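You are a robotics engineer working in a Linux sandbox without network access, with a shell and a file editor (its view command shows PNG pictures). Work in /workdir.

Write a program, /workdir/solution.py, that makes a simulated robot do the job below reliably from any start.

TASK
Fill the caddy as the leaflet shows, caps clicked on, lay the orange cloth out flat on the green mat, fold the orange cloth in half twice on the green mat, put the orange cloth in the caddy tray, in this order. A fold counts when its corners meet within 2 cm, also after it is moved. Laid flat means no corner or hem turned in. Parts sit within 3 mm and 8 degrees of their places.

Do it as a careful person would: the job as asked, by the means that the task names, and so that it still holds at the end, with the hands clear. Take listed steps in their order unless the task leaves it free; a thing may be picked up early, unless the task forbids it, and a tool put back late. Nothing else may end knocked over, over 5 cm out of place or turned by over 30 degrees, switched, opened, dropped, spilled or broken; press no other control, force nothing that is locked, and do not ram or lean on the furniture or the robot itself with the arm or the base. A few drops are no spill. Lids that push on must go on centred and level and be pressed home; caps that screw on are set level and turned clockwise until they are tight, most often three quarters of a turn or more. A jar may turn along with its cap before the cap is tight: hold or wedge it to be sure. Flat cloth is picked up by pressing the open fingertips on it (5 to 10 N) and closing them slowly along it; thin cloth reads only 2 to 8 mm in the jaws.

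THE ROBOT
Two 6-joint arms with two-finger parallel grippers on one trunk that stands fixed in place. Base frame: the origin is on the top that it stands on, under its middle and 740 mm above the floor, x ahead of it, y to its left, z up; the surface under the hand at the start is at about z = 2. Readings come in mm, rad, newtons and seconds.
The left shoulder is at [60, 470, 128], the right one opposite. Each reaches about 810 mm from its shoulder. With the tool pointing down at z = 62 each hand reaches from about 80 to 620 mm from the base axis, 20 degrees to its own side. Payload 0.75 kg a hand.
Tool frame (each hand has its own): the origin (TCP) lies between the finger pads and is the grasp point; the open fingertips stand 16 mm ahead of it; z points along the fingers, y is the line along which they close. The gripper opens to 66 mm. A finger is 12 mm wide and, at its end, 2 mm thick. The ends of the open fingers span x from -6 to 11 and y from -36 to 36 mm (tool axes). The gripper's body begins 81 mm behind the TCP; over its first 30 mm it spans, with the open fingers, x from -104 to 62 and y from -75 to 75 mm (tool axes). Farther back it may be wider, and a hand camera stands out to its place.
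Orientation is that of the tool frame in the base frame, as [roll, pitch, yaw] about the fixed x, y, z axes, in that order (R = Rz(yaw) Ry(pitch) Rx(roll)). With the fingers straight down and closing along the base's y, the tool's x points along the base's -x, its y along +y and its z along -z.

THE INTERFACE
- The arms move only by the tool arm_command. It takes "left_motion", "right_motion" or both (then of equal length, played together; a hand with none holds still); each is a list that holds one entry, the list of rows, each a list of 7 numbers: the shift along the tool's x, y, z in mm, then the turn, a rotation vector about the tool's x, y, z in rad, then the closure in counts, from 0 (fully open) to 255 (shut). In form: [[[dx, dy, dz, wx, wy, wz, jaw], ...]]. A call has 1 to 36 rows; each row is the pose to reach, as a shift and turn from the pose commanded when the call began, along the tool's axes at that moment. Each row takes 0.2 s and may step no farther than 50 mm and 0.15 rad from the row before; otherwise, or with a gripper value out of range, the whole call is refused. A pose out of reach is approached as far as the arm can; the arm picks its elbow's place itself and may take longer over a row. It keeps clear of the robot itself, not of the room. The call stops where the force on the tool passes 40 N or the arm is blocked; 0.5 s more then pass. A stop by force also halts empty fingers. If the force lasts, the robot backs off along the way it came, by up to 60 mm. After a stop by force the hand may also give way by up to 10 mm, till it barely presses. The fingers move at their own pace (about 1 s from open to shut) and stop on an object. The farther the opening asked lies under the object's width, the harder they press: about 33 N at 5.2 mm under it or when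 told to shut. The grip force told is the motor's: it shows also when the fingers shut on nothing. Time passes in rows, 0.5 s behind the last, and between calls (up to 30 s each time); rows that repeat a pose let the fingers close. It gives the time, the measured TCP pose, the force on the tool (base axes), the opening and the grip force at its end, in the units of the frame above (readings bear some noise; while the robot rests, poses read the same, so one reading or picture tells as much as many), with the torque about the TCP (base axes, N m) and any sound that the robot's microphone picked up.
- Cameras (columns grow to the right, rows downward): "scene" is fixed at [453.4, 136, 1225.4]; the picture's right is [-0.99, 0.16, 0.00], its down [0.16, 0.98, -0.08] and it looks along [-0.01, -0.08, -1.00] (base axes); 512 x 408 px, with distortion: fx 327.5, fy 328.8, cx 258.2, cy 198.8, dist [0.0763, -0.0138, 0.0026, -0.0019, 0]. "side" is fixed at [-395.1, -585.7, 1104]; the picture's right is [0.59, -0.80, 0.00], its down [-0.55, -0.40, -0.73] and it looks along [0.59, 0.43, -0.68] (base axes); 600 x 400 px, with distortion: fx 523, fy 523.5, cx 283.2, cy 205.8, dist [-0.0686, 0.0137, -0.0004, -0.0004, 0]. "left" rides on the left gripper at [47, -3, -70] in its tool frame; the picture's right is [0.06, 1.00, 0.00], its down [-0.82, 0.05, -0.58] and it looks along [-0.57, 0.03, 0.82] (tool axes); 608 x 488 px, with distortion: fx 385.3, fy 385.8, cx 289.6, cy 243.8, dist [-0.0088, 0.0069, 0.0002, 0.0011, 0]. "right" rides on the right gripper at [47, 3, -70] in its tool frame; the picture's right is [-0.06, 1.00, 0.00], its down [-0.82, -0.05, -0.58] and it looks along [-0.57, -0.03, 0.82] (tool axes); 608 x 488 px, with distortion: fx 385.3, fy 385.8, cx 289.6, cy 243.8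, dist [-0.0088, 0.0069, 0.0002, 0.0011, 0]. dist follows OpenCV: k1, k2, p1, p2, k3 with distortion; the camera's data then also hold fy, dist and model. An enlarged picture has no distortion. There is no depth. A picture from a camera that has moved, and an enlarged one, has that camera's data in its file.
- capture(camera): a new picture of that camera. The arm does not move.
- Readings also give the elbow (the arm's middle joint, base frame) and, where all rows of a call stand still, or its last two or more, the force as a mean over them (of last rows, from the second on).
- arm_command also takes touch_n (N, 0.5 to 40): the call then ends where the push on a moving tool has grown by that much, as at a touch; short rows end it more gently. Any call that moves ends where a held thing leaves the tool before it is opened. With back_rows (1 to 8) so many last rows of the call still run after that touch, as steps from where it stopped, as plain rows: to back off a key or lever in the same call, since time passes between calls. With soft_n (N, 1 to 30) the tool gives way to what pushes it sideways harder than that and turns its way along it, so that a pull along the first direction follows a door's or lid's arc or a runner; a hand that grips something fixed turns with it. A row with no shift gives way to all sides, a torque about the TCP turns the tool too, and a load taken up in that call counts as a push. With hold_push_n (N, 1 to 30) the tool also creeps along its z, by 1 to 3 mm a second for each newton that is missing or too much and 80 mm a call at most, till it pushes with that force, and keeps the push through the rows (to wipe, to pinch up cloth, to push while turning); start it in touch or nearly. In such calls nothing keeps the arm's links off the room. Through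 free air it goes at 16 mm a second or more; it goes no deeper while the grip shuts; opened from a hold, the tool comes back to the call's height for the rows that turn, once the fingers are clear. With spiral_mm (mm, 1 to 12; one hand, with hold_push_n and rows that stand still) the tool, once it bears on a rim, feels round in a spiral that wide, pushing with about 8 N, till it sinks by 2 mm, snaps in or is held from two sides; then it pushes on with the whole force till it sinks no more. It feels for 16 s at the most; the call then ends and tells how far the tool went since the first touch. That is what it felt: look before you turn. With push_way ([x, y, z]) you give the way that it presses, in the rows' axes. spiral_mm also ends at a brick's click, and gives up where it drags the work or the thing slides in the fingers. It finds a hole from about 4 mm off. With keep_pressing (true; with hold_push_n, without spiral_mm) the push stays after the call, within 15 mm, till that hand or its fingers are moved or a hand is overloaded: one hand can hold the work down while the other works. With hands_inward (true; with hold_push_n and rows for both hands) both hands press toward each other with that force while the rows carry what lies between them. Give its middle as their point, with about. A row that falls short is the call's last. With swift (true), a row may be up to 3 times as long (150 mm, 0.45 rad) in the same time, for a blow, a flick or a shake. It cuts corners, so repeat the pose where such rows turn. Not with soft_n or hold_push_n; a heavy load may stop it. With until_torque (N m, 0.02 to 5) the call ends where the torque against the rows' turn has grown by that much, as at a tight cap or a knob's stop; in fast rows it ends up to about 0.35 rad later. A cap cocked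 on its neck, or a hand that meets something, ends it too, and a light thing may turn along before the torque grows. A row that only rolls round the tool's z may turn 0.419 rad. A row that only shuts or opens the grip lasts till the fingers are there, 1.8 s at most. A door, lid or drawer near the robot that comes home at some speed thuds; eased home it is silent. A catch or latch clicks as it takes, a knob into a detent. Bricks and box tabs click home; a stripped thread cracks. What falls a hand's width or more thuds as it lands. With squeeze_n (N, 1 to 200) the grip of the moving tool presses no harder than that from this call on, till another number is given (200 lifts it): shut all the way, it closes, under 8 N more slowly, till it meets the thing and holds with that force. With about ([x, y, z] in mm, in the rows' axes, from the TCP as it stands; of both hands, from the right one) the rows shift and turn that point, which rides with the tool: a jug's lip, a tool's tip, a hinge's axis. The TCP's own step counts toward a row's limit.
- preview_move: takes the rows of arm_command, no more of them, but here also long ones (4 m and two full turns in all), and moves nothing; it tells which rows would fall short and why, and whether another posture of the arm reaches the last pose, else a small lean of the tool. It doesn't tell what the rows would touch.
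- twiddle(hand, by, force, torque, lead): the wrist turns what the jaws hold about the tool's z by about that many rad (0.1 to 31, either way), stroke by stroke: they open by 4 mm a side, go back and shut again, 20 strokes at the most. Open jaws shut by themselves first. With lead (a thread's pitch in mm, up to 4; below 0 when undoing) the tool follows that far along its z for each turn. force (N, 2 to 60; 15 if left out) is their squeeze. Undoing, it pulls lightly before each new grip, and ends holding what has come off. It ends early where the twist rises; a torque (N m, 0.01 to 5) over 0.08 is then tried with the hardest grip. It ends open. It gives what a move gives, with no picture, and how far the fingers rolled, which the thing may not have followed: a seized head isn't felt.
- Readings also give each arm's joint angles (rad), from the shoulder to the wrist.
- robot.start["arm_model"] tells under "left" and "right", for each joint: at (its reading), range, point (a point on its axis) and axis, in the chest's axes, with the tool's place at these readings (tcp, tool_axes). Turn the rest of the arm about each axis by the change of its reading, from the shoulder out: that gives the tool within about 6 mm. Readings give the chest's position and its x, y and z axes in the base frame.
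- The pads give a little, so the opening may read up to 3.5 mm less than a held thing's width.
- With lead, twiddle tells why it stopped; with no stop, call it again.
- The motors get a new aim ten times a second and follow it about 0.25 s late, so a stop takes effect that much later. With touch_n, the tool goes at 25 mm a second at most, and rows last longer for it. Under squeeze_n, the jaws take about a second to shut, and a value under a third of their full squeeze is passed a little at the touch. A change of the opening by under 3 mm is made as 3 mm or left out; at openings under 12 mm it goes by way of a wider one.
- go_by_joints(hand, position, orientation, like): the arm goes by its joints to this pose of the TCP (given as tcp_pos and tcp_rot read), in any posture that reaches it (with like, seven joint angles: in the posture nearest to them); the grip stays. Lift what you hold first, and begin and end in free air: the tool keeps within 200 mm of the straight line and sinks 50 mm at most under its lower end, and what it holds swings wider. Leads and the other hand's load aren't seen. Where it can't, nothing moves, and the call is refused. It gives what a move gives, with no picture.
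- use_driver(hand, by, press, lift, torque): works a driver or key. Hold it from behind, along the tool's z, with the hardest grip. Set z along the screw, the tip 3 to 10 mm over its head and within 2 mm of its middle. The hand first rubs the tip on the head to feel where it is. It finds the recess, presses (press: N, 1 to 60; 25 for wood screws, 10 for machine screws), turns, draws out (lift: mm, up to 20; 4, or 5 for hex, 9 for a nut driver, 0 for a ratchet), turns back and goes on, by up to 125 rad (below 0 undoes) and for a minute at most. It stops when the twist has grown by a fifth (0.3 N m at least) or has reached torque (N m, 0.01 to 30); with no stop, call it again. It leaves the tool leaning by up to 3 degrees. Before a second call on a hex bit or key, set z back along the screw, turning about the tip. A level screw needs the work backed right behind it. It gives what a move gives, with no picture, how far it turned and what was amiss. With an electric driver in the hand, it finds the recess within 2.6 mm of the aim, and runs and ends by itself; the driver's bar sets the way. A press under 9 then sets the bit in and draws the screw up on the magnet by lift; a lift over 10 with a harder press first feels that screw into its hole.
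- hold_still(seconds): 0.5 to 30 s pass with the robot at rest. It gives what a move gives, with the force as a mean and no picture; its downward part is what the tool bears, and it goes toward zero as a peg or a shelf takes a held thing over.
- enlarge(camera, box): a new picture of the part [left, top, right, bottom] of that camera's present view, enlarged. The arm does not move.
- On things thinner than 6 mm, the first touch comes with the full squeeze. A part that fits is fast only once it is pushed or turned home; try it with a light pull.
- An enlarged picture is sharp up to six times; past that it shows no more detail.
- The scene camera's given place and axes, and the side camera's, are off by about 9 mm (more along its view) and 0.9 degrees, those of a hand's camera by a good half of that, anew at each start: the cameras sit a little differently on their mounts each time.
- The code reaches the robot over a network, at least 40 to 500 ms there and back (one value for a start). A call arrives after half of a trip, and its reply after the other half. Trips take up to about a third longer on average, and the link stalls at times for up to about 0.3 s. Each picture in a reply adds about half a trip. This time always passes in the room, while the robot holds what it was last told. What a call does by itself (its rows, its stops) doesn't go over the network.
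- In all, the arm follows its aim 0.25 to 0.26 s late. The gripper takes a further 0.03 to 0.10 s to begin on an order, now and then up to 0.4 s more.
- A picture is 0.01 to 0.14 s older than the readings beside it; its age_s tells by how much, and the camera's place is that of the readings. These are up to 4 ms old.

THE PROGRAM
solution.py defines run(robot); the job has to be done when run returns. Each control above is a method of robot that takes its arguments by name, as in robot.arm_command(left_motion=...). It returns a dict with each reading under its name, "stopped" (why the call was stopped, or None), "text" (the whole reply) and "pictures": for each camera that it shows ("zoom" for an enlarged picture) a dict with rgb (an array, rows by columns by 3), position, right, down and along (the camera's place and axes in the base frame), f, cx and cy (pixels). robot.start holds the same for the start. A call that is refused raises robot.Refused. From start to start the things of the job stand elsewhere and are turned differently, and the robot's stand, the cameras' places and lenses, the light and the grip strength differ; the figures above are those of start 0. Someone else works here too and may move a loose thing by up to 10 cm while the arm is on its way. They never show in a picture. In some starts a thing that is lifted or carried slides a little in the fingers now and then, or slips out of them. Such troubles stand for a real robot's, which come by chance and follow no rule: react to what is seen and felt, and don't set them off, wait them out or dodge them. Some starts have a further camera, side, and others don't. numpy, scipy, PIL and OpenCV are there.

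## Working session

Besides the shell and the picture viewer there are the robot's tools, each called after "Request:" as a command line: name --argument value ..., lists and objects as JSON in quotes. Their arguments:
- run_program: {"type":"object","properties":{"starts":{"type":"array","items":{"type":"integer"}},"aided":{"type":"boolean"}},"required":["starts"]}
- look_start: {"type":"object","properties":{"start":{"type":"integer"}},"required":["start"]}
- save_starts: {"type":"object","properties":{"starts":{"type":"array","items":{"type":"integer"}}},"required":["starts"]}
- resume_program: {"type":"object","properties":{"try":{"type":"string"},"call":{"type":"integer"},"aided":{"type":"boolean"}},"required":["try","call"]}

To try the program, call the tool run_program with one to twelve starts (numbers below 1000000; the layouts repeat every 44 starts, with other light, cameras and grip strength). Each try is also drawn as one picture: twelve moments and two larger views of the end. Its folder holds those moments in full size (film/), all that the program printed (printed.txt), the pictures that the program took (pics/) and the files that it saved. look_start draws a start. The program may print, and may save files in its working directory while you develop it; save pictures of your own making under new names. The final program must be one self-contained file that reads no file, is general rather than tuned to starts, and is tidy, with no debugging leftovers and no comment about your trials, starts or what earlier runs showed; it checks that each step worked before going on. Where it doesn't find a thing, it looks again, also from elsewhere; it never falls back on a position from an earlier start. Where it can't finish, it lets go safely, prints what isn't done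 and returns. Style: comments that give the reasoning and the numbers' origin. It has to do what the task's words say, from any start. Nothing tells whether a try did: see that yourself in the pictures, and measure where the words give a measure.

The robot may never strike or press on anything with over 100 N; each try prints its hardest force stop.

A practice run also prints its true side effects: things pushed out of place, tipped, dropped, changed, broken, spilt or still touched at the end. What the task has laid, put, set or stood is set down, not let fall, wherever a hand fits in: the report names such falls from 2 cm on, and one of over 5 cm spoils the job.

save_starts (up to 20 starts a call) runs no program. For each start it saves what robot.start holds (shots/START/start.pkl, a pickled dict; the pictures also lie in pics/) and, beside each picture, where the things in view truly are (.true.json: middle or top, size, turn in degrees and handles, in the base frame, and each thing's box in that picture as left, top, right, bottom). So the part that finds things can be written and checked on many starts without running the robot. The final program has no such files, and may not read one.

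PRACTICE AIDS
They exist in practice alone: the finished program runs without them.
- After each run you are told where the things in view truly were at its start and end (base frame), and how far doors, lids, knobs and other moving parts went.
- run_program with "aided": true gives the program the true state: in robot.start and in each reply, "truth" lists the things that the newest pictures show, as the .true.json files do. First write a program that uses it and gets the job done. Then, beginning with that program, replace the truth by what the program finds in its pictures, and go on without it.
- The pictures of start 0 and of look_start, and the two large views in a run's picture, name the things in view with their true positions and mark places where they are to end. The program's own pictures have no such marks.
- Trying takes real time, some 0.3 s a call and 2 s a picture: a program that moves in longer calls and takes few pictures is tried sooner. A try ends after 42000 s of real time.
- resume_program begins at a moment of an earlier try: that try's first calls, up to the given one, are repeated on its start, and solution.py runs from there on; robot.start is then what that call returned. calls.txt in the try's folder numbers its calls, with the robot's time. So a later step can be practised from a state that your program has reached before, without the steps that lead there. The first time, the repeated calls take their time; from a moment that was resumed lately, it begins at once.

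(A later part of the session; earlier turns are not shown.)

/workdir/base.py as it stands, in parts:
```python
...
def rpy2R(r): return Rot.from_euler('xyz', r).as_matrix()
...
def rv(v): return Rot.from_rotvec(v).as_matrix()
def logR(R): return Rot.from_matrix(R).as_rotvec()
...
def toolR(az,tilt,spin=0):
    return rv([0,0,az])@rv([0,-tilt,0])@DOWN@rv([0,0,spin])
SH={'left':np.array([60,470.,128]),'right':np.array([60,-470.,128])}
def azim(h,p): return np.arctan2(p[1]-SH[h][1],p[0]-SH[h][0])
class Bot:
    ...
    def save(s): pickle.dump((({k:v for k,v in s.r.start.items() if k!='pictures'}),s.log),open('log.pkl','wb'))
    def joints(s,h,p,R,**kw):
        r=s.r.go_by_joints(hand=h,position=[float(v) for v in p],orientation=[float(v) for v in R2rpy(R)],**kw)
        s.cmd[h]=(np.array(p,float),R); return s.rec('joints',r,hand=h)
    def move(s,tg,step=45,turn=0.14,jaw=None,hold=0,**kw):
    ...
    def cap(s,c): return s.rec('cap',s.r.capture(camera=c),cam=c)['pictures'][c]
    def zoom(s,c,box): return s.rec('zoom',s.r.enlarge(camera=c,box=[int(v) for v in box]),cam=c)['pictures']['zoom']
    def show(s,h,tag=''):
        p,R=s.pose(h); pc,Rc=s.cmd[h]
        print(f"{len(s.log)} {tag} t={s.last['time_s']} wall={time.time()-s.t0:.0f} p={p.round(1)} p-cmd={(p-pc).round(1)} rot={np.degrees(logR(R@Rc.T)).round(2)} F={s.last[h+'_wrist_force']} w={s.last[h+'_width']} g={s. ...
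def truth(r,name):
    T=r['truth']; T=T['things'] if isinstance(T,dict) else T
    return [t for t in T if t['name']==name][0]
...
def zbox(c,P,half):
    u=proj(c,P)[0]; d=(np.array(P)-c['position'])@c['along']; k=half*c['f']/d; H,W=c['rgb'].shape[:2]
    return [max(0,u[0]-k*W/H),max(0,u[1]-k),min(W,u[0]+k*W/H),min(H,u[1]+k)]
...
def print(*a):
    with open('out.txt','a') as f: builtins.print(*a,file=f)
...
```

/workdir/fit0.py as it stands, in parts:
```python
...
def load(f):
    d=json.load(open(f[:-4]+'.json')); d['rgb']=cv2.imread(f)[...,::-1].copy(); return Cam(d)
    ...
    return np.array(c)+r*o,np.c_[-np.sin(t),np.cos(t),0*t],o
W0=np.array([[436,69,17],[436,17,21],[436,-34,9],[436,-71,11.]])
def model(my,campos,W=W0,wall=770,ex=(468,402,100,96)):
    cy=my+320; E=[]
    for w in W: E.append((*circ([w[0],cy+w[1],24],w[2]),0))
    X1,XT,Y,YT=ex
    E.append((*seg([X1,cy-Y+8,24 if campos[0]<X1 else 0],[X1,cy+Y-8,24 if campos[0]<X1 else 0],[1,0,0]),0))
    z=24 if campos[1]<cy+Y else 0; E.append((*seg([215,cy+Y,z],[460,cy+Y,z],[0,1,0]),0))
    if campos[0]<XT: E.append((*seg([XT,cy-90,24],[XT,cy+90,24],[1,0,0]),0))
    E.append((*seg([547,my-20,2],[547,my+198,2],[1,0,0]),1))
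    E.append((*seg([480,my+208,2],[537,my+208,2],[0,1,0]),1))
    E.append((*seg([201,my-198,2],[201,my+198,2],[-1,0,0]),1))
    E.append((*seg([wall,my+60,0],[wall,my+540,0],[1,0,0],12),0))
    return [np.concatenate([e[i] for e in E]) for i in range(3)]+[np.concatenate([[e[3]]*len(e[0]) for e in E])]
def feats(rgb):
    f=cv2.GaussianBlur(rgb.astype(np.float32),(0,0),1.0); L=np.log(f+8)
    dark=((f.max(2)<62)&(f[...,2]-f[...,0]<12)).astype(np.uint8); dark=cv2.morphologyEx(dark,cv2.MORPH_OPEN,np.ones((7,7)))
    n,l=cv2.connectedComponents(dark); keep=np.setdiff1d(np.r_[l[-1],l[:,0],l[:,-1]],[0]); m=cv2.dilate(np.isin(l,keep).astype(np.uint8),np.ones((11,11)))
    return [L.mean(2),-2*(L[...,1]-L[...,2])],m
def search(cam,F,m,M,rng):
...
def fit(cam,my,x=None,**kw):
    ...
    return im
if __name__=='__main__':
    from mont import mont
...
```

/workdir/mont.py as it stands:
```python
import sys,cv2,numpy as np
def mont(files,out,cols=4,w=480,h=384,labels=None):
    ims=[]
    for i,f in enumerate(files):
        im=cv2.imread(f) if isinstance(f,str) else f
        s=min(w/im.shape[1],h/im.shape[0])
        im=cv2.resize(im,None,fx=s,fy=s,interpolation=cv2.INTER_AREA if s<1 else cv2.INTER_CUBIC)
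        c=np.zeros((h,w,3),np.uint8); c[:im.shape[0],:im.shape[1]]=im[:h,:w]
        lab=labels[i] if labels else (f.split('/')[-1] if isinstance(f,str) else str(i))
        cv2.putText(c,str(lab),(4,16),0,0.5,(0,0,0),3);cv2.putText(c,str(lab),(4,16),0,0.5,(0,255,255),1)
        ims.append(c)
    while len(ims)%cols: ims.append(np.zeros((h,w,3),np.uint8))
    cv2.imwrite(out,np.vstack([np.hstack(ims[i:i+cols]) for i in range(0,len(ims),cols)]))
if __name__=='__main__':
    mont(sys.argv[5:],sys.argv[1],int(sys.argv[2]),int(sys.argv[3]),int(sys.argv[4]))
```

View /workdir/v/a.png

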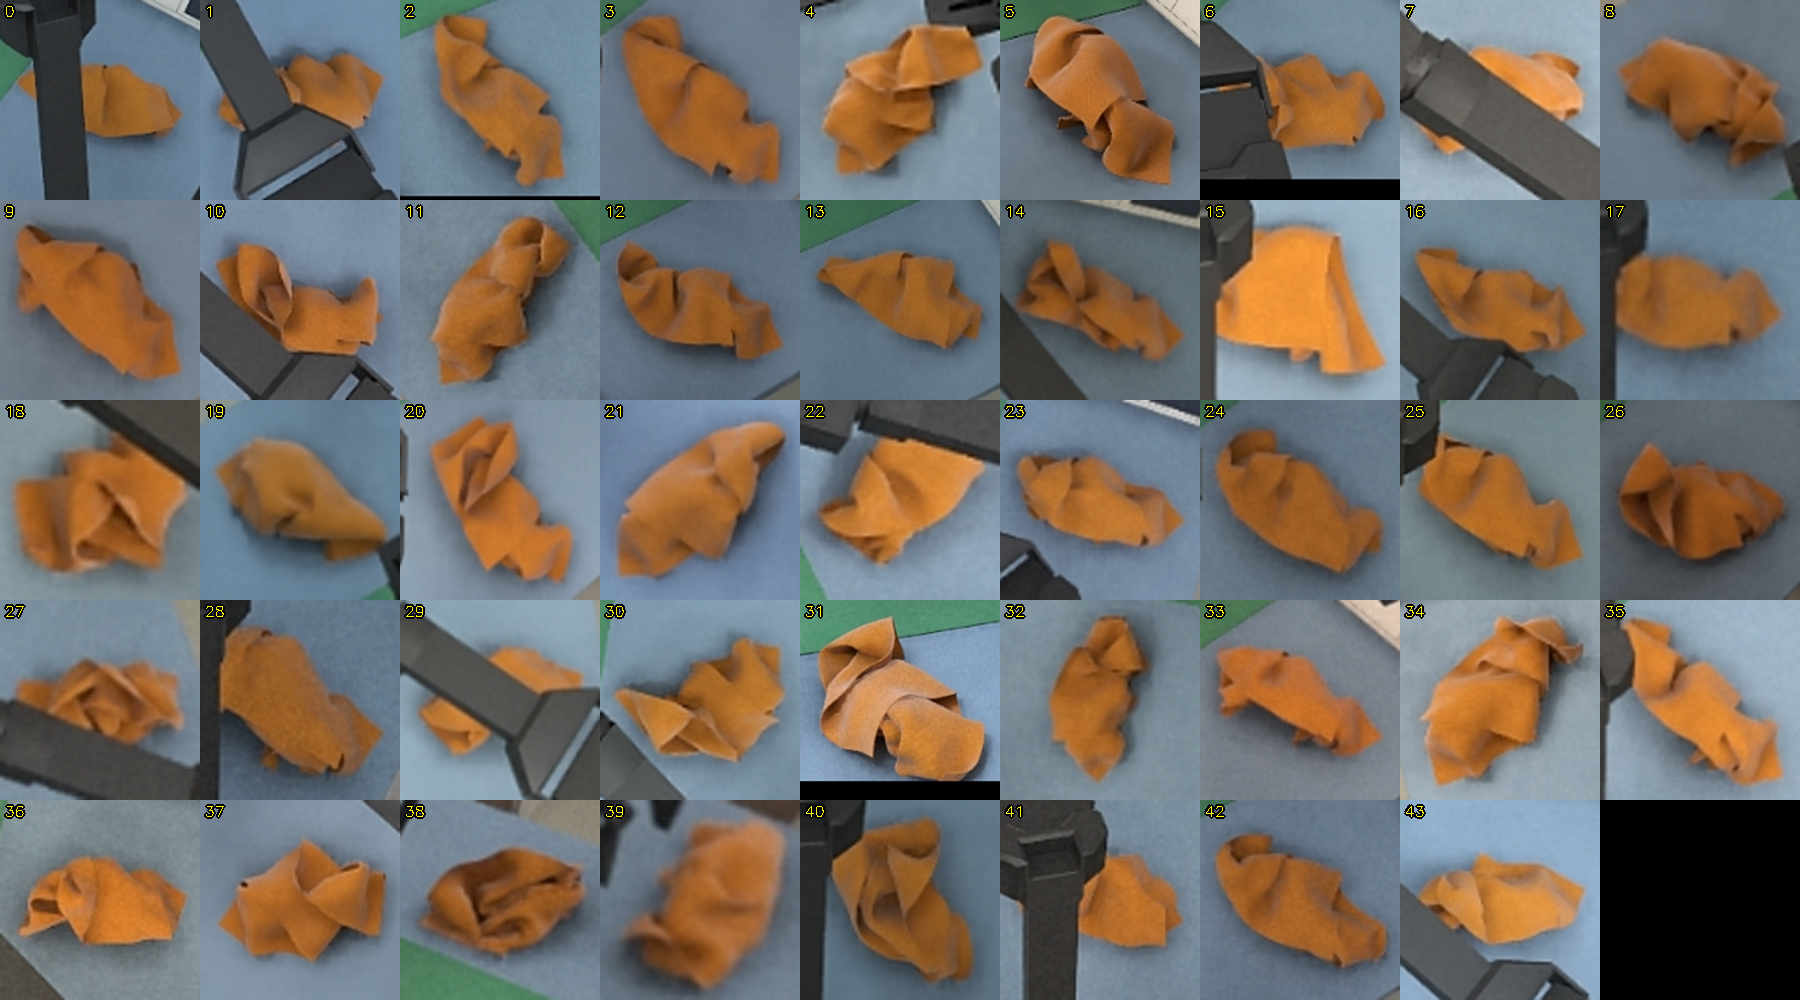

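```bash
cd /workdir; cat >> base.py <<'E'
LU,LF,LT,BEND=305.9,300.0,199.7,0.1956
LO=np.array([-3.05,-1.81,0.2,-3.05,-1.83,-3.05]); HI=np.array([3.05,1.22,3.10,3.05,2.19,3.05])
def ik(h,p,R):
    """q: waist (ccw), shoulder, elbow, forearm roll, wrist pitch, wrist roll (own sign convention)"""
    w=p-LT*R[:,2]-SH[h]; a=np.arctan2(w[1],w[0]); r=np.hypot(w[0],w[1]); d=np.linalg.norm(w)
    c=(d*d-LU*LU-LF*LF)/(2*LU*LF)
    if abs(c)>1: return None
    e=np.arccos(c); up=np.arctan2(w[2],r)+np.arctan2(LF*np.sin(e),LU+LF*np.cos(e))
    F=rv([0,0,a])@rv([0,e-up,0]); M=F.T@R@np.array([[0,0,-1],[0,1,0],[1,0,0.]])
    q3,q4,q5=Rot.from_matrix(M).as_euler('XYX')
    if abs(q3)>np.pi/2: q3,q4,q5=q3-np.pi*np.sign(q3),-q4,q5-np.pi*np.sign(q5)
    q=np.array([a,np.pi/2-up-BEND,e+BEND,q3,q4,q5])
    return q if (q>LO).all() and (q<HI).all() else None
E
python3 - <<'E'
import sys; sys.path.insert(0,'/workdir')
from base import *
from builtins import print
st,log=pickle.load(open('/workdir/runs/005_start7/log.pkl','rb'))
for l in [log[i] for i in (0,3,9,11,15,25)]:
    for h in ['left','right'][:1+(l is log[0])]:
        print(ik(h,np.array(l[h+'_tcp_pos']),rpy2R(l[h+'_tcp_rot'])).round(3),l[h+'_joint angles'])
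st,log=pickle.load(open('/workdir/runs/006_start0/log.pkl','rb'))
for l in log[-4::2]:
    h='right';print(ik(h,np.array(l[h+'_tcp_pos']),rpy2R(l[h+'_tcp_rot'])).round(3),l[h+'_joint angles'])
E
```

```text
[-0.179 -0.256  1.757  0.     1.661 -0.175] [0.178, -0.257, 0.0, 1.756, 0.0, 1.662, 0.175]
[0.918 0.365 0.985 0.002 1.817 0.909] [0.916, 0.367, 0.0, 0.981, 0.002, 1.82, 0.909]
[-0.535  0.054  1.624 -0.     1.492 -0.529] [0.534, 0.052, 0.0, 1.623, 0.0, 1.492, 0.529]
[-4.670e-01  2.520e-01  1.527e+00  1.000e-03  1.386e+00 -9.580e-01] [0.468, 0.251, 0.0, 1.527, 0.0, 1.386, 0.958]
[-4.670e-01  2.530e-01  1.523e+00 -1.000e-03  1.386e+00  1.026e+00] [0.468, 0.253, 0.0, 1.522, -0.002, 1.388, -1.026]
[-0.463 -0.144  2.168  0.013  0.348 -0.02 ] [0.463, -0.145, 0.0, 2.168, -0.012, 0.349, 0.019]
[-0.858  0.505  1.007  0.005  1.669 -0.551] [0.857, 0.504, 0.0, 1.007, -0.003, 1.67, 0.55]
[ 0.86   0.576  0.351  0.422  1.904 -0.745] [0.86, 0.579, 0.0, 0.344, 0.422, 1.908, -0.744]
[ 1.161  0.547  0.406 -0.417  1.874  0.748] [1.161, 0.552, 0.0, 0.398, -0.417, 1.88, 0.745]
```

```bash
cd /workdir; cat > e3.py <<'E'
CAMZ=np.array([-0.574,0,0.819])
def poses(h,my,n,rng):
    out=[]
    while len(out)<n:
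        T=np.array([440,my+320,24.])+rng.normal(size=3)*[20,25,0] if h=='left' else np.array([430,my+230,10.])+rng.normal(size=3)*[40,40,0]
        tilt=rng.uniform(-0.1,0.6); az=azim(h,T)+rng.uniform(-.5,.5)*(tilt>.1); spin=rng.uniform(-1.6,1.6) if (h=='left' and tilt<0.2) else rng.uniform(-.3,.3)
        R=toolR(az,tilt,spin); d=rng.uniform(200,330) if h=='left' else rng.uniform(280,420)
        v=rv(R[:,1]*rng.uniform(0.1,0.35))@R@CAMZ
        p=T-v*d-R@[47,0,-70]
        if p[2]<(140 if h=='left' else 130) or p[1]>470 or p[0]<200 or (h=='left' and np.hypot(*(p-SH[h])[:2])<230): continue
        q=ik(h,p,R)
        if q is None or q[2]<0.5 or q[4]<0.3 or abs(q[3])>1: continue
        out.append((p,R))
    o=[out.pop(0)]
    while out:
        i=np.argmin([np.linalg.norm(p-o[-1][0])/45+np.linalg.norm(logR(R@o[-1][1].T))/.14 for p,R in out]); o.append(out.pop(i))
    return o
def run(robot):
    b=Bot(robot); my=truth(robot.start,'green mat')['top'][1]; rng=np.random.default_rng(1)
    try:
        s=robot.start['pictures']['scene']
        b.joints('right',np.array([250,-300,250.]),toolR(0.5,0))
        b.joints('left',np.array([300,520,260.]),toolR(0,0))
        for P,r in [((435,my+320,24),100),((337,my+320,10),170),((374,my,0),260),((590,my+280,20),260)]: b.zoom('scene',zbox(s,P,r))
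        h='left'
        for k,(p,R) in enumerate(poses(h,my,16,rng)):
            b.move({h:(p,R)}); b.show(h); b.cap(h)
        b.move({h:(np.array([330,my+320,140.]),toolR(-0.3,0.3))}); b.show(h,'side'); c=b.cap(h); b.zoom(h,[140,20,460,276])
        b.move({h:(np.array([400,my+310,130.]),toolR(-0.3,0.5))}); b.show(h,'side'); c=b.cap(h)
        for n in ['screen spray','putty pot','red dust brush','yellow swab tube','teal spray cap','purple pot cap','black tube cap']:
            t=truth(robot.start,n); bx=zbox(c,t['centre'],75)
            if bx[2]-bx[0]>20 and bx[3]-bx[1]>20: b.zoom(h,bx)
        b.move({h:(np.array([400,my+120,200.]),toolR(-0.8,0.0))})
        for j in (0,64,128,192,255):
            b.move({h:b.cmd[h]},jaw={h:j},hold=1); b.show(h,'jaw'); b.cap(h)
        b.move({h:(np.array([300,520,260.]),toolR(0,0))},jaw={h:0})
        h='right'
        for k,(p,R) in enumerate(poses(h,my,10,rng)):
            b.move({h:(p,R)}); b.show(h); b.cap(h)
    finally: b.save()
E
cat base.py e3.py > solution.py; python3 -c "
from solution import *
from builtins import print
for my in (-40,-90):
  r=np.random.default_rng(1)
  for h,n in (('left',16),('right',10)):
    print([p.round().astype(int).tolist() for p,R in poses(h,my,n,r)])
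"
```

```text
[[299, 398, 163], [259, 327, 205], [276, 345, 196], [341, 346, 207], [341, 269, 217], [382, 288, 219], [397, 277, 203], [383, 342, 157], [406, 275, 206], [391, 286, 158], [370, 227, 227], [418, 251, 169], [414, 293, 192], [429, 322, 171], [414, 307, 189], [462, 290, 249]]
[[442, 3, 188], [396, -18, 198], [347, -12, 196], [430, -57, 216], [475, -58, 190], [357, 77, 230], [324, 34, 166], [283, 45, 143], [257, 85, 198], [336, 14, 199]]
[[310, 363, 163], [265, 290, 205], [282, 312, 196], [347, 304, 207], [343, 230, 217], [384, 244, 219], [400, 231, 203], [388, 299, 157], [406, 228, 206], [389, 242, 158], [363, 184, 227], [414, 204, 169], [417, 244, 192], [431, 273, 171], [421, 254, 189], [464, 237, 249]]
[[434, -44, 188], [391, -29, 195], [376, -51, 233], [341, -61, 196], [422, -107, 216], [467, -107, 190], [320, -12, 166], [279, 1, 143], [299, 63, 255], [275, 96, 175]]
```

Request:
run_program --starts '[0,7,10,21,34,47]' --aided true

```text
start 0: the program ran to its end; ended at 69 s after 82 calls; force stops 0; side effects: none; picture: runs/007_start0/film.png
truly, at the start (base frame, mm): screen spray middle [521.0, 206.0, 45.0], turned 75.0 degrees; putty pot middle [591.0, 72.0, 22.0], turned -143.0 degrees; red dust brush middle [535.0, 291.0, 39.0], turned -65.0 degrees; yellow swab tube middle [617.0, 315.0, 35.0], turned 80.0 degrees; teal spray cap middle [651.0, 364.0, 13.0], turned 139.0 degrees; purple pot cap middle [592.0, 159.0, 5.0], turned -45.0 degrees; black tube cap middle [646.0, 234.0, 7.0], turned 14.0 degrees; orange cloth middle [360.0, -372.0, 21.0], its own corners [[334.0, -402.0, 1.0], [409.0, -458.0, 1.0], [375.0, -459.0, 14.0], [321.0, -250.0, 1.0]], 24% lying open; green mat top [374.0, -40.0, 2.0], turned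 -90.0 degrees; caddy tray top [306.0, 280.0, 4.0], turned -90.0 degrees; test charger middle [345.0, 795.0, 19.0], turned -90.0 degrees; yellow mended phone middle [467.0, 755.0, 77.0], turned -90.0 degrees; green mended phone middle [467.0, 675.0, 77.0], turned -90.0 degrees; blue mended phone middle [467.0, 835.0, 77.0], turned -90.0 degrees; charging lead plug middle [282.0, 602.0, 4.0], turned 0.0 degrees; charging lead plug middle [324.0, 602.0, 4.0], turned 0.0 degrees
truly, at the end (base frame, mm): screen spray middle [521.0, 206.0, 45.0], turned 75.0 degrees; putty pot middle [591.0, 72.0, 22.0], turned -143.0 degrees; red dust brush middle [535.0, 291.0, 39.0], turned -65.0 degrees; yellow swab tube middle [617.0, 315.0, 35.0], turned 80.0 degrees; teal spray cap middle [651.0, 364.0, 13.0], turned 139.0 degrees; purple pot cap middle [592.0, 159.0, 5.0], turned -45.0 degrees; black tube cap middle [646.0, 234.0, 7.0], turned 14.0 degrees; orange cloth middle [360.0, -372.0, 21.0], its own corners [[334.0, -402.0, 1.0], [409.0, -458.0, 1.0], [375.0, -459.0, 14.0], [321.0, -250.0, 1.0]], 24% lying open; green mat top [374.0, -40.0, 2.0], turned -90.0 degrees; caddy tray top [306.0, 280.0, 4.0], turned -90.0 degrees; white charging lead middle [303.0, 494.0, 2.0]; black mended phone middle [467.0, 595.0, 77.0], turned -90.0 degrees; white charging lead middle [225.0, 494.0, 2.0]; white charging lead middle [381.0, 494.0, 2.0]; charging lead plug middle [282.0, 602.0, 4.0], turned 0.0 degrees; charging lead plug middle [324.0, 602.0, 4.0], turned 0.0 degrees

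start 7: the program ran to its end; ended at 65 s after 82 calls; force stops 0; side effects: none; picture: runs/007_start7/film.png
truly, at the start (base frame, mm): screen spray middle [516.0, 224.0, 45.0], turned 170.0 degrees; putty pot middle [618.0, 28.0, 22.0], turned -177.0 degrees; red dust brush middle [602.0, 236.0, 39.0], turned -61.0 degrees; yellow swab tube middle [598.0, 448.0, 35.0], turned 93.0 degrees; teal spray cap middle [697.0, 256.0, 13.0], turned -52.0 degrees; purple pot cap middle [524.0, 317.0, 5.0], turned 71.0 degrees; black tube cap middle [540.0, 388.0, 7.0], turned -141.0 degrees; orange cloth middle [391.0, -390.0, 26.0], its own corners [[351.0, -417.0, 1.0], [417.0, -475.0, 16.0], [384.0, -468.0, 29.0], [425.0, -294.0, 3.0]], 18% lying open; green mat top [374.0, -40.0, 2.0], turned -90.0 degrees; caddy tray top [306.0, 280.0, 4.0], turned -90.0 degrees; test charger middle [345.0, 795.0, 19.0], turned -90.0 degrees; yellow mended phone middle [467.0, 755.0, 77.0], turned -90.0 degrees; green mended phone middle [467.0, 675.0, 77.0], turned -90.0 degrees; blue mended phone middle [467.0, 835.0, 77.0], turned -90.0 degrees; charging lead plug middle [282.0, 602.0, 4.0], turned 0.0 degrees; charging lead plug middle [324.0, 602.0, 4.0], turned 0.0 degrees
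truly, at the end (base frame, mm): screen spray middle [516.0, 224.0, 45.0], turned 170.0 degrees; putty pot middle [618.0, 28.0, 22.0], turned -177.0 degrees; red dust brush middle [602.0, 236.0, 39.0], turned -61.0 degrees; yellow swab tube middle [598.0, 448.0, 35.0], turned 93.0 degrees; teal spray cap middle [697.0, 256.0, 13.0], turned -52.0 degrees; purple pot cap middle [524.0, 317.0, 5.0], turned 71.0 degrees; black tube cap middle [540.0, 388.0, 7.0], turned -141.0 degrees; orange cloth middle [391.0, -390.0, 26.0], its own corners [[351.0, -417.0, 1.0], [417.0, -475.0, 16.0], [384.0, -468.0, 29.0], [425.0, -294.0, 3.0]], 18% lying open; green mat top [374.0, -40.0, 2.0], turned -90.0 degrees; caddy tray top [306.0, 280.0, 4.0], turned -90.0 degrees; white charging lead middle [303.0, 494.0, 2.0]; black mended phone middle [467.0, 595.0, 77.0], turned -90.0 degrees; charging lead plug middle [282.0, 602.0, 4.0], turned 0.0 degrees; white charging lead middle [225.0, 494.0, 2.0]; charging lead plug middle [324.0, 602.0, 4.0], turned 0.0 degrees; white charging lead middle [381.0, 494.0, 2.0]

start 10: the program ran to its end; ended at 71 s after 82 calls; force stops 0; side effects: none; picture: runs/007_start10/film.png
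truly, at the start (base frame, mm): screen spray middle [661.0, 253.0, 45.0], turned -46.0 degrees; putty pot middle [625.0, -15.0, 22.0], turned 48.0 degrees; red dust brush middle [581.0, 103.0, 39.0], turned -122.0 degrees; yellow swab tube middle [577.0, 416.0, 35.0], turned 78.0 degrees; teal spray cap middle [543.0, 273.0, 13.0], turned -173.0 degrees; purple pot cap middle [538.0, 167.0, 5.0], turned 30.0 degrees; black tube cap middle [475.0, 413.0, 7.0], turned -12.0 degrees; orange cloth middle [324.0, -454.0, 23.0], its own corners [[289.0, -455.0, 1.0], [329.0, -543.0, 1.0], [270.0, -472.0, 40.0], [378.0, -355.0, 2.0]], 19% lying open; green mat top [374.0, -90.0, 2.0], turned -90.0 degrees; caddy tray top [306.0, 230.0, 4.0], turned -90.0 degrees; test charger middle [345.0, 745.0, 19.0], turned -90.0 degrees; yellow mended phone middle [467.0, 705.0, 77.0], turned -90.0 degrees; blue mended phone middle [467.0, 785.0, 77.0], turned -90.0 degrees; green mended phone middle [467.0, 625.0, 77.0], turned -90.0 degrees; white mended phone middle [467.0, 865.0, 77.0], turned -90.0 degrees; black mended phone middle [467.0, 545.0, 77.0], turned -90.0 degrees
truly, at the end (base frame, mm): screen spray middle [661.0, 253.0, 45.0], turned -46.0 degrees; putty pot middle [625.0, -15.0, 22.0], turned 48.0 degrees; red dust brush middle [581.0, 103.0, 39.0], turned -122.0 degrees; yellow swab tube middle [577.0, 416.0, 35.0], turned 78.0 degrees; teal spray cap middle [543.0, 273.0, 13.0], turned -173.0 degrees; purple pot cap middle [538.0, 167.0, 5.0], turned 30.0 degrees; black tube cap middle [475.0, 413.0, 7.0], turned -12.0 degrees; orange cloth middle [324.0, -454.0, 23.0], its own corners [[289.0, -455.0, 1.0], [329.0, -543.0, 1.0], [270.0, -472.0, 40.0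], [378.0, -355.0, 2.0]], 19% lying open; green mat top [374.0, -90.0, 2.0], turned -90.0 degrees; caddy tray top [306.0, 230.0, 4.0], turned -90.0 degrees; care caddy middle [337.0, 230.0, 12.0], turned -90.0 degrees; charging lead plug middle [282.0, 552.0, 4.0], turned 0.0 degrees; charging lead plug middle [246.0, 552.0, 4.0], turned 0.0 degrees; charging lead plug middle [324.0, 552.0, 4.0], turned 0.0 degrees; black mended phone middle [467.0, 545.0, 77.0], turned -90.0 degrees; charging lead plug middle [360.0, 552.0, 4.0], turned 0.0 degrees

start 21: the program ran to its end; ended at 82 s after 82 calls; force stops 0; side effects: none; picture: runs/007_start21/film.png
truly, at the start (base frame, mm): screen spray middle [571.0, 129.0, 45.0], turned -50.0 degrees; putty pot middle [572.0, 346.0, 22.0], turned -103.0 degrees; red dust brush middle [609.0, 178.0, 39.0], turned -88.0 degrees; yellow swab tube middle [513.0, 279.0, 35.0], turned -154.0 degrees; teal spray cap middle [661.0, -25.0, 13.0], turned -179.0 degrees; purple pot cap middle [555.0, 451.0, 5.0], turned -90.0 degrees; black tube cap middle [693.0, 315.0, 7.0], turned -36.0 degrees; orange cloth middle [361.0, -381.0, 20.0], its own corners [[335.0, -422.0, 1.0], [411.0, -481.0, 1.0], [345.0, -453.0, 20.0], [360.0, -321.0, 1.0]], 21% lying open; green mat top [374.0, -40.0, 2.0], turned -90.0 degrees; caddy tray top [306.0, 280.0, 4.0], turned -90.0 degrees; yellow mended phone middle [467.0, 755.0, 77.0], turned -90.0 degrees; green mended phone middle [467.0, 675.0, 77.0], turned -90.0 degrees; test charger middle [345.0, 795.0, 19.0], turned -90.0 degrees; blue mended phone middle [467.0, 835.0, 77.0], turned -90.0 degrees; black mended phone middle [467.0, 595.0, 77.0], turned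 -90.0 degrees; charging lead plug middle [324.0, 602.0, 4.0], turned 0.0 degrees
truly, at the end (base frame, mm): screen spray middle [571.0, 129.0, 45.0], turned -50.0 degrees; putty pot middle [572.0, 346.0, 22.0], turned -103.0 degrees; red dust brush middle [609.0, 178.0, 39.0], turned -88.0 degrees; yellow swab tube middle [513.0, 279.0, 35.0], turned -154.0 degrees; teal spray cap middle [661.0, -25.0, 13.0], turned -179.0 degrees; purple pot cap middle [555.0, 451.0, 5.0], turned -90.0 degrees; black tube cap middle [693.0, 315.0, 7.0], turned -36.0 degrees; orange cloth middle [361.0, -381.0, 20.0], its own corners [[335.0, -422.0, 1.0], [411.0, -481.0, 1.0], [345.0, -453.0, 20.0], [360.0, -321.0, 1.0]], 21% lying open; green mat top [374.0, -40.0, 2.0], turned -90.0 degrees; caddy tray top [306.0, 280.0, 4.0], turned -90.0 degrees; white charging lead middle [303.0, 494.0, 2.0]; black mended phone middle [467.0, 595.0, 77.0], turned -90.0 degrees; white charging lead middle [225.0, 494.0, 2.0]; white charging lead middle [381.0, 494.0, 2.0]; charging lead plug middle [282.0, 602.0, 4.0], turned 0.0 degrees; charging lead plug middle [324.0, 602.0, 4.0], turned 0.0 degrees

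start 34: the program ran to its end; ended at 79 s after 82 calls; force stops 0; side effects: none; picture: runs/007_start34/film.png
truly, at the start (base frame, mm): screen spray middle [516.0, 246.0, 45.0], turned 164.0 degrees; putty pot middle [599.0, 368.0, 22.0], turned 61.0 degrees; red dust brush middle [598.0, 257.0, 39.0], turned -111.0 degrees; yellow swab tube middle [571.0, 456.0, 35.0], turned -39.0 degrees; teal spray cap middle [680.0, 275.0, 13.0], turned -154.0 degrees; purple pot cap middle [614.0, 80.0, 5.0], turned -174.0 degrees; black tube cap middle [553.0, 194.0, 7.0], turned -132.0 degrees; orange cloth middle [302.0, -402.0, 19.0], its own corners [[277.0, -434.0, 2.0], [369.0, -488.0, 1.0], [307.0, -476.0, 41.0], [288.0, -297.0, 42.0]], 22% lying open; green mat top [374.0, -40.0, 2.0], turned -90.0 degrees; caddy tray top [306.0, 280.0, 4.0], turned -90.0 degrees; test charger middle [345.0, 795.0, 19.0], turned -90.0 degrees; yellow mended phone middle [467.0, 755.0, 77.0], turned -90.0 degrees; green mended phone middle [467.0, 675.0, 77.0], turned -90.0 degrees; blue mended phone middle [467.0, 835.0, 77.0], turned -90.0 degrees; charging lead plug middle [282.0, 602.0, 4.0], turned 0.0 degrees; charging lead plug middle [324.0, 602.0, 4.0], turned 0.0 degrees
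truly, at the end (base frame, mm): screen spray middle [516.0, 246.0, 45.0], turned 164.0 degrees; putty pot middle [599.0, 368.0, 22.0], turned 61.0 degrees; red dust brush middle [598.0, 257.0, 39.0], turned -111.0 degrees; yellow swab tube middle [571.0, 456.0, 35.0], turned -39.0 degrees; teal spray cap middle [680.0, 275.0, 13.0], turned -154.0 degrees; purple pot cap middle [614.0, 80.0, 5.0], turned -174.0 degrees; black tube cap middle [553.0, 194.0, 7.0], turned -132.0 degrees; orange cloth middle [302.0, -402.0, 19.0], its own corners [[277.0, -434.0, 2.0], [369.0, -488.0, 1.0], [307.0, -476.0, 41.0], [288.0, -297.0, 42.0]], 22% lying open; green mat top [374.0, -40.0, 2.0], turned -90.0 degrees; caddy tray top [306.0, 280.0, 4.0], turned -90.0 degrees; white charging lead middle [303.0, 494.0, 2.0]; black mended phone middle [467.0, 595.0, 77.0], turned -90.0 degrees; white charging lead middle [225.0, 494.0, 2.0]; white charging lead middle [381.0, 494.0, 2.0]; charging lead plug middle [282.0, 602.0, 4.0], turned 0.0 degrees; charging lead plug middle [324.0, 602.0, 4.0], turned 0.0 degrees

start 47: the program ran to its end; ended at 91 s after 82 calls; force stops 0; side effects: none; picture: runs/007_start47/film.png
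truly, at the start (base frame, mm): screen spray middle [657.0, 239.0, 45.0], turned -93.0 degrees; putty pot middle [585.0, 358.0, 22.0], turned 84.0 degrees; red dust brush middle [504.0, 371.0, 39.0], turned -60.0 degrees; yellow swab tube middle [523.0, 313.0, 35.0], turned -42.0 degrees; teal spray cap middle [686.0, 397.0, 13.0], turned -120.0 degrees; purple pot cap middle [633.0, 92.0, 5.0], turned -174.0 degrees; black tube cap middle [713.0, 249.0, 7.0], turned 69.0 degrees; orange cloth middle [344.0, -389.0, 18.0], its own corners [[312.0, -400.0, 1.0], [357.0, -495.0, 4.0], [304.0, -448.0, 12.0], [396.0, -293.0, 1.0]], 24% lying open; green mat top [374.0, -40.0, 2.0], turned -90.0 degrees; caddy tray top [306.0, 280.0, 4.0], turned -90.0 degrees; test charger middle [345.0, 795.0, 19.0], turned -90.0 degrees; yellow mended phone middle [467.0, 755.0, 77.0], turned -90.0 degrees; blue mended phone middle [467.0, 835.0, 77.0], turned -90.0 degrees; green mended phone middle [467.0, 675.0, 77.0], turned -90.0 degrees; charging lead plug middle [282.0, 602.0, 4.0], turned 0.0 degrees; charging lead plug middle [324.0, 602.0, 4.0], turned 0.0 degrees
truly, at the end (base frame, mm): screen spray middle [657.0, 239.0, 45.0], turned -93.0 degrees; putty pot middle [585.0, 358.0, 22.0], turned 84.0 degrees; red dust brush middle [504.0, 371.0, 39.0], turned -60.0 degrees; yellow swab tube middle [523.0, 313.0, 35.0], turned -42.0 degrees; teal spray cap middle [686.0, 397.0, 13.0], turned -120.0 degrees; purple pot cap middle [633.0, 92.0, 5.0], turned -174.0 degrees; black tube cap middle [713.0, 249.0, 7.0], turned 69.0 degrees; orange cloth middle [344.0, -389.0, 18.0], its own corners [[312.0, -400.0, 1.0], [357.0, -495.0, 4.0], [304.0, -448.0, 12.0], [396.0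, -293.0, 1.0]], 24% lying open; green mat top [374.0, -40.0, 2.0], turned -90.0 degrees; caddy tray top [306.0, 280.0, 4.0], turned -90.0 degrees; white charging lead middle [303.0, 494.0, 2.0]; black mended phone middle [467.0, 595.0, 77.0], turned -90.0 degrees; white charging lead middle [225.0, 494.0, 2.0]; charging lead plug middle [282.0, 602.0, 4.0], turned 0.0 degrees; charging lead plug middle [324.0, 602.0, 4.0], turned 0.0 degrees; white charging lead middle [381.0, 494.0, 2.0]
```

```bash
cd /workdir; ls runs/007_start0/pics/*.png | xargs -n1 basename | tr '\n' ' '; grep -h jaw runs/007_start0/out.txt | cut -c1-200
```

```text
000_left.png 000_right.png 000_scene.png 000_side.png 003_zoom.png 004_zoom.png 005_zoom.png 006_zoom.png 009_left.png 011_left.png 013_left.png 015_left.png 018_left.png 020_left.png 022_left.png 024_left.png 027_left.png 029_left.png 031_left.png 033_left.png 036_left.png 038_left.png 040_left.png 042_left.png 045_left.png 046_zoom.png 048_left.png 049_zoom.png 050_zoom.png 051_zoom.png 052_zoom.png 053_zoom.png 054_zoom.png 055_zoom.png 059_left.png 061_left.png 063_left.png 066_left.png 068_left.png 072_right.png 074_right.png 076_right.png 078_right.png 081_right.png 083_right.png 085_right.png 087_right.png 090_right.png 092_right.png 52 jaw t=43.2 wall=125 p=[399.3  81.7 190.2] p-cmd=[-0.7  1.7 -9.8] rot=[1.25 0.61 0.42] F=[-7.6, 8.6, -4.2] w=65.9 g=0.1 stop=None
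54 jaw t=44.9 wall=130 p=[399.3  81.5 190.2] p-cmd=[-0.7  1.5 -9.8] rot=[1.21 0.65 0.25] F=[-6.7, 6.9, -2.7] w=49.0 g=0.1 stop=None
56 jaw t=46.5 wall=134 p=[399.4  81.4 190.1] p-cmd=[-0.6  1.4 -9.9] rot=[1.21 0.65 0.25] F=[-6.1, 7.4, -3.3] w=33.0 g=0.1 stop=None
58 jaw t=48.0 wall=137 p=[399.4  81.3 190.1] p-cmd=[-0.6  1.3 -9.9] rot=[1.21 0.65 0.25] F=[-3.8, 4.3, -2.1] w=16.0 g=0.1 stop=None
60 jaw t=49.5 wall=142 p=[399.4  81.2 190. ] p-cmd=[ -0.6   1.2 -10. ] rot=[1.21 0.65 0.25] F=[-4.1, 4.5, -1.5] w=0.0 g=25.4 stop=None
```

```bash
cd /workdir
R=runs/007_start0/pics; python3 mont.py v/a.png 4 480 386 $R/0{49,50,51,52,53,54,55,03}_zoom.png $R/0{59,63,66,68}_left.png
```

```text
(no output)
```

View /workdir/v/a.png

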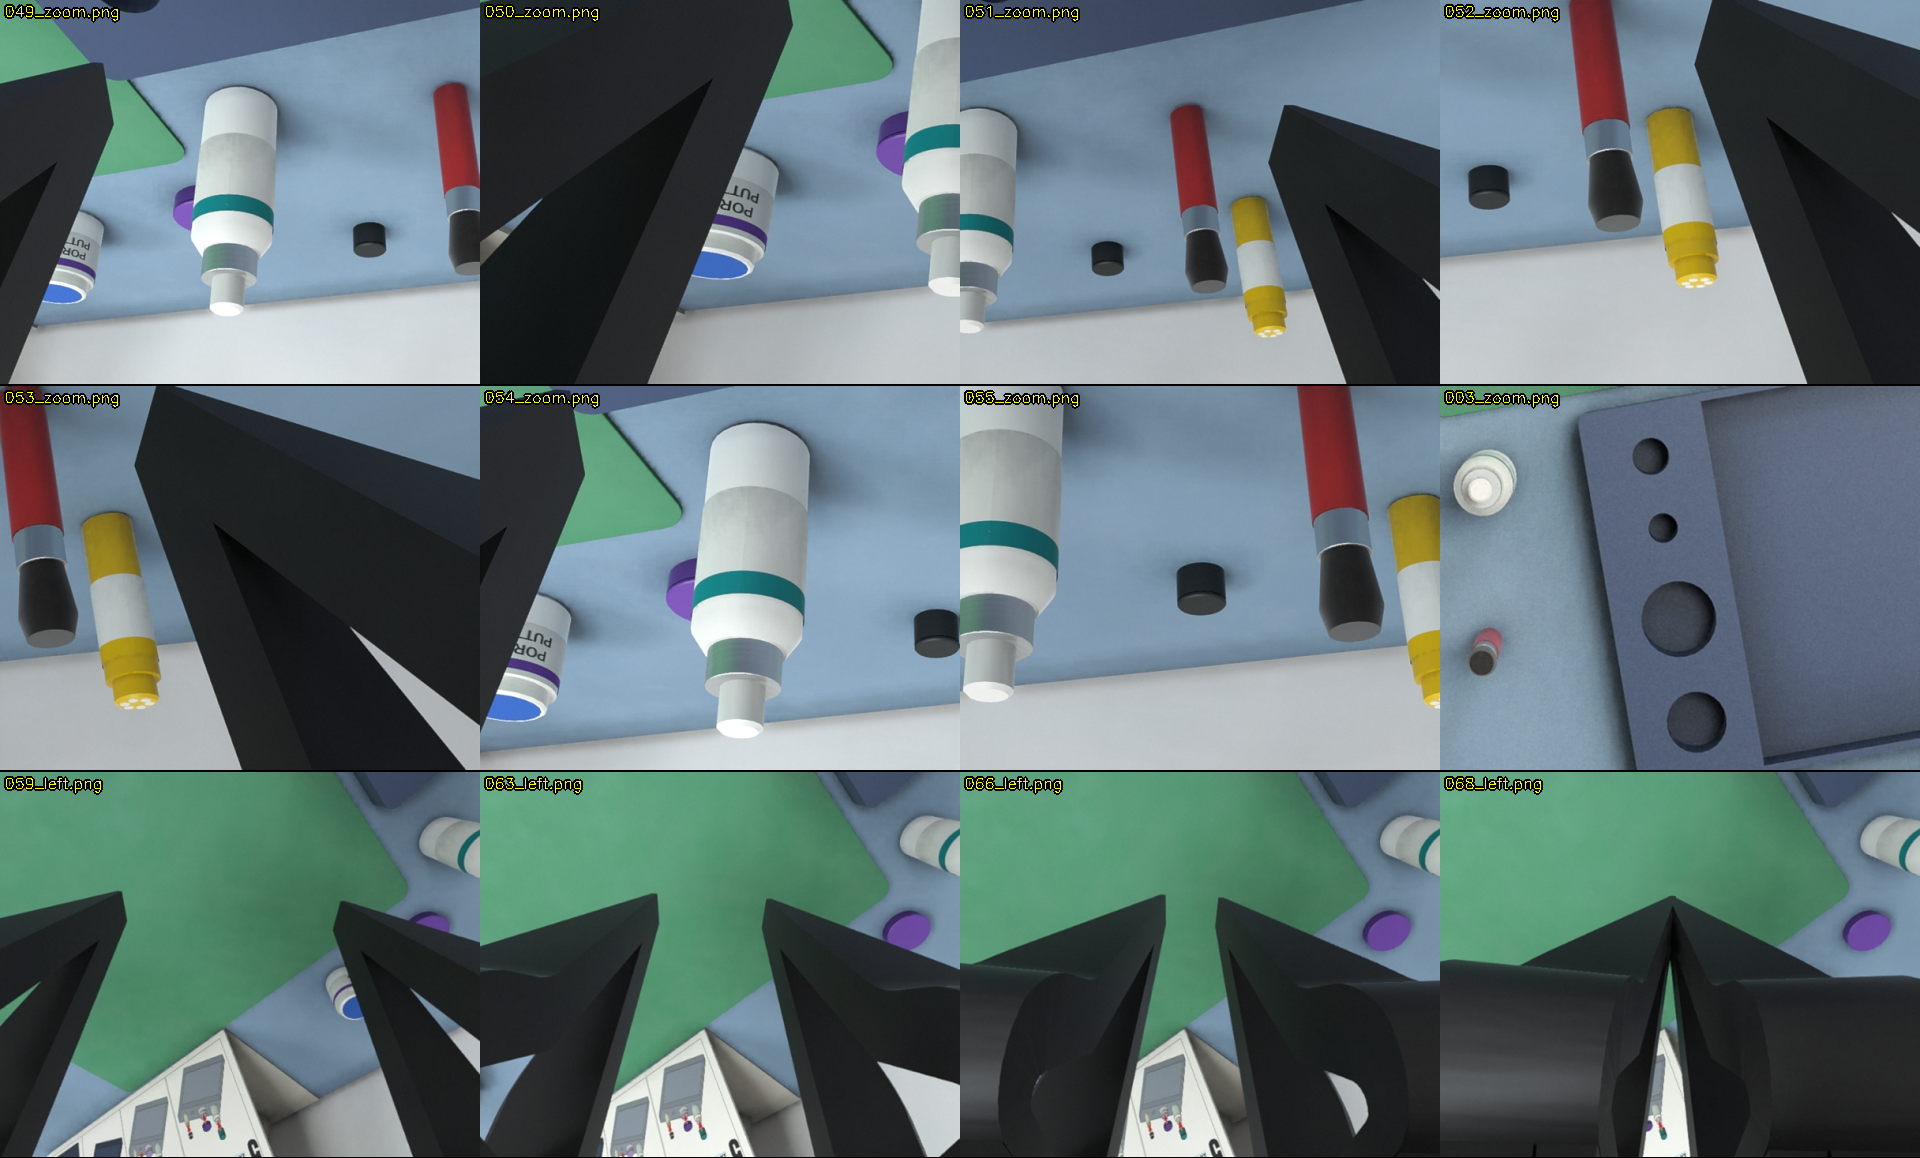

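```bash
cd /workdir; python3 - <<'E'
import re
s=open('fit0.py').read()
s=s[:s.index("if __name__")]
s=s.replace("W0=np.array([[436,69,17],[436,17,21],[436,-34,9],[436,-71,11.]])","W0=np.array([[435,69,16],[435,15,20],[435,-34.5,7.5],[435,-72.5,9.5]])").replace("wall=770","wall=748")
s=s.replace("if campos[0]<XT:","if campos[0]<385:")
s=s.replace("return [L.mean(2),-2*(L[...,1]-L[...,2])],m","return [f.mean(2)/110,-2*(f[...,1]-f[...,2])/120],m")
open('fit0.py','w').write(s)
E
cat > fit1.py <<'E'
from fit0 import *
from mont import mont
MY={0:-40,7:-40,10:-90,21:-40,34:-40,47:-40}
D=[]
for s,my in MY.items():
    st,log=pickle.load(open(f'runs/007_start{s}/log.pkl','rb'))
    fs=sorted(glob.glob(f'runs/007_start{s}/pics/*.png'))[4:]
    pl=[l for l in log if l['pics']]; assert len(pl)==len(fs)
    for l,f in zip(pl,fs):
        if l['kind']!='cap' or log[l['n']-2]['kind']!='move': continue
        rd=log[l['n']-2]; c=load(f)
        if rd[l['cam']+'_width']<60: continue
        x,ok,u,n,M,r=fit(c,my); c.rgb=None
        D.append(dict(s=s,f=f,h=l['cam'],cam=c,x=x,P=M[0][ok],ok=ok,u=u[ok],n=n[ok],rd=rd,st=st,my=my,res=np.median(abs(r.fun))))
        print(s,f[-13:],x[:3].round(1),np.degrees(x[3:]).round(2),ok.sum(),D[-1]['res'].round(2))
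pickle.dump(D,open('cal.pkl','wb'))
E
time python3 fit1.py > v/fit1.txt; grep -E "^(0|10) " v/fit1.txt
```

```text
0 /009_left.png [ 8.8 -1.8 -4.5] [-0.24  0.36 -2.9 ] 237 0.58
0 /011_left.png [ 3.8 10.1  6.2] [ 0.96  1.18 -2.33] 266 0.56
0 /013_left.png [ 4.9 -2.7 -1.8] [ 1.38  0.63 -0.78] 231 0.5
0 /015_left.png [5.4 6.8 4.3] [-0.04  1.32 -2.74] 240 0.71
0 /018_left.png [4.6 6.7 5. ] [ 0.85  1.31 -1.92] 249 0.95
0 /020_left.png [6.2 5.7 6.9] [-0.07  1.72 -2.23] 221 0.55
0 /022_left.png [5.9 4.  5.6] [ 0.15  1.56 -2.72] 214 0.72
0 /024_left.png [5.7 3.5 3.8] [ 0.07  1.4  -2.75] 219 0.75
0 /027_left.png [5.9 5.4 6.1] [ 0.43  1.61 -2.11] 185 0.46
0 /029_left.png [5.4 5.2 7.7] [ 0.55  1.82 -2.21] 186 0.49
0 /031_left.png [4.6 5.1 8.1] [ 1.09  1.93 -2.04] 204 0.48
0 /033_left.png [ 9.8 -8.4 -6.6] [ 4.76  2.87 -1.31] 97 0.29
0 /036_left.png [0.9 0.8 4. ] [ 0.05  1.26 -2.01] 150 0.15
0 /038_left.png [0.9 0.  6.9] [ 0.43  1.12 -2.28] 174 0.21
0 /040_left.png [ 0.3 -0.7  6.8] [ 0.59  1.29 -2.36] 181 0.18
0 /042_left.png [ 1.3 -3.4  8.1] [ 0.48  1.51 -2.51] 175 0.2
0 /045_left.png [4.1 5.8 6.7] [ 1.16  1.42 -2.2 ] 205 0.65
0 /048_left.png [6.2 5.5 3.2] [ 1.06  1.09 -1.69] 150 0.41
0 /059_left.png [1.8 7.  3. ] [4.25 1.22 0.79] 45 0.21
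0 072_right.png [ 12.5  -8.4 -13. ] [0.8  4.05 0.18] 225 0.57
0 074_right.png [13.3 -7.3 -9.7] [0.64 4.49 0.03] 270 0.37
0 076_right.png [13.3 -7.4 -8.3] [0.37 4.62 0.22] 258 0.37
0 078_right.png [12.3 -6.8 -9.9] [0.9  4.54 0.57] 232 0.39
0 081_right.png [ 5.8 -9.4 -6.3] [ 1.29  3.66 -0.21] 222 0.42
0 083_right.png [ 13.2 -13.8  -9.4] [-0.33  4.3   0.7 ] 268 0.52
0 085_right.png [ 12.  -15.7  -6.9] [-1.19  4.5  -1.17] 249 0.52
0 087_right.png [ 14.8 -17.   -8.4] [-1.9   3.86 -2.5 ] 244 0.4
0 090_right.png [ 12.2 -16.2  -7.2] [-1.95  4.26 -0.76] 252 0.45
0 092_right.png [  6.8  -2.3 -11.2] [-1.91  3.78 -2.62] 100 0.25
10 /009_left.png [ -2.  -11.5  -6.3] [-2.58 -0.74  2.59] 198 0.49
10 /011_left.png [-6.7 -6.2  5.2] [-2.36  0.05  2.14] 257 0.61
10 /013_left.png [-6.  -7.5  7.6] [-2.25  0.1   2.53] 229 0.56
10 /015_left.png [-4.4 -7.1  4.3] [-1.82 -0.33  2.69] 220 0.78
10 /018_left.png [ -3.3 -10.3   1.2] [-2.16 -0.64  2.56] 244 0.88
10 /020_left.png [ -2.1 -10.4   3.8] [-1.17 -0.7   2.78] 205 0.67
10 /022_left.png [-5.6 -8.8  2.3] [-1.59 -0.62  2.34] 203 0.82
10 /024_left.png [-7.8 -5.3  1.2] [-1.98 -0.43  2.37] 204 0.69
10 /027_left.png [  4.  -11.4   4.8] [-1.02 -0.49  2.63] 204 0.76
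10 /029_left.png [  5.9 -11.3   5.9] [-0.69 -0.42  3.1 ] 189 0.6
10 /031_left.png [ 11.6 -10.3   5.6] [-0.04  0.04  2.95] 231 0.84
10 /033_left.png [16.6 -4.4  6.4] [-0.93  0.62  3.14] 136 0.44
10 /036_left.png [-13.    1.2   3.4] [-0.76 -0.7   2.44] 154 0.23
10 /038_left.png [-11.2   2.5   3.1] [-0.88 -0.54  2.66] 184 0.43
10 /040_left.png [-13.7   6.8   5.3] [-1.06 -1.15  2.84] 182 0.27
10 /042_left.png [-11.4  -3.    6.5] [-0.04 -1.03  2.1 ] 182 0.35
10 /045_left.png [ -3.7 -13.    0.2] [-1.87 -0.62  3.28] 221 0.77
10 /048_left.png [ -3.  -11.    2.6] [-2.47 -0.2   2.63] 165 0.43
10 /059_left.png [-6.1 15.5 -8.7] [-1.19 -1.15  2.93] 58 0.15
10 072_right.png [ -2.6  -1.8 -10.1] [ 3.    1.   -1.38] 154 0.71
10 074_right.png [-4.6 -5.4 -4.4] [ 2.41  1.33 -1.19] 252 0.53
10 077_right.png [-4.1 -5.8 -6.5] [ 2.56  1.21 -1.03] 276 0.47
10 079_right.png [-0.6 -2.8 -5.3] [ 2.36  1.69 -1.6 ] 260 0.38
10 081_right.png [-2.5 -3.4 -7.3] [ 2.66  1.18 -1.52] 252 0.41
10 083_right.png [-7.3 -4.4 -7.8] [ 2.89  0.32 -2.25] 209 0.45
10 086_right.png [-6.2 -2.  -3. ] [ 1.94  1.81 -1.79] 203 0.5
10 088_right.png [-5.4 -2.5 -3.1] [ 1.77  2.22 -1.79] 220 0.42
10 090_right.png [-4.3 -4.3 -1.9] [ 2.03  2.09 -0.63] 272 0.65
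10 092_right.png [-5.4 -3.7  1.4] [ 1.42  2.02 -0.64] 234 0.45
real	2m14.191s
user	2m10.448s
sys	0m1.004s
```

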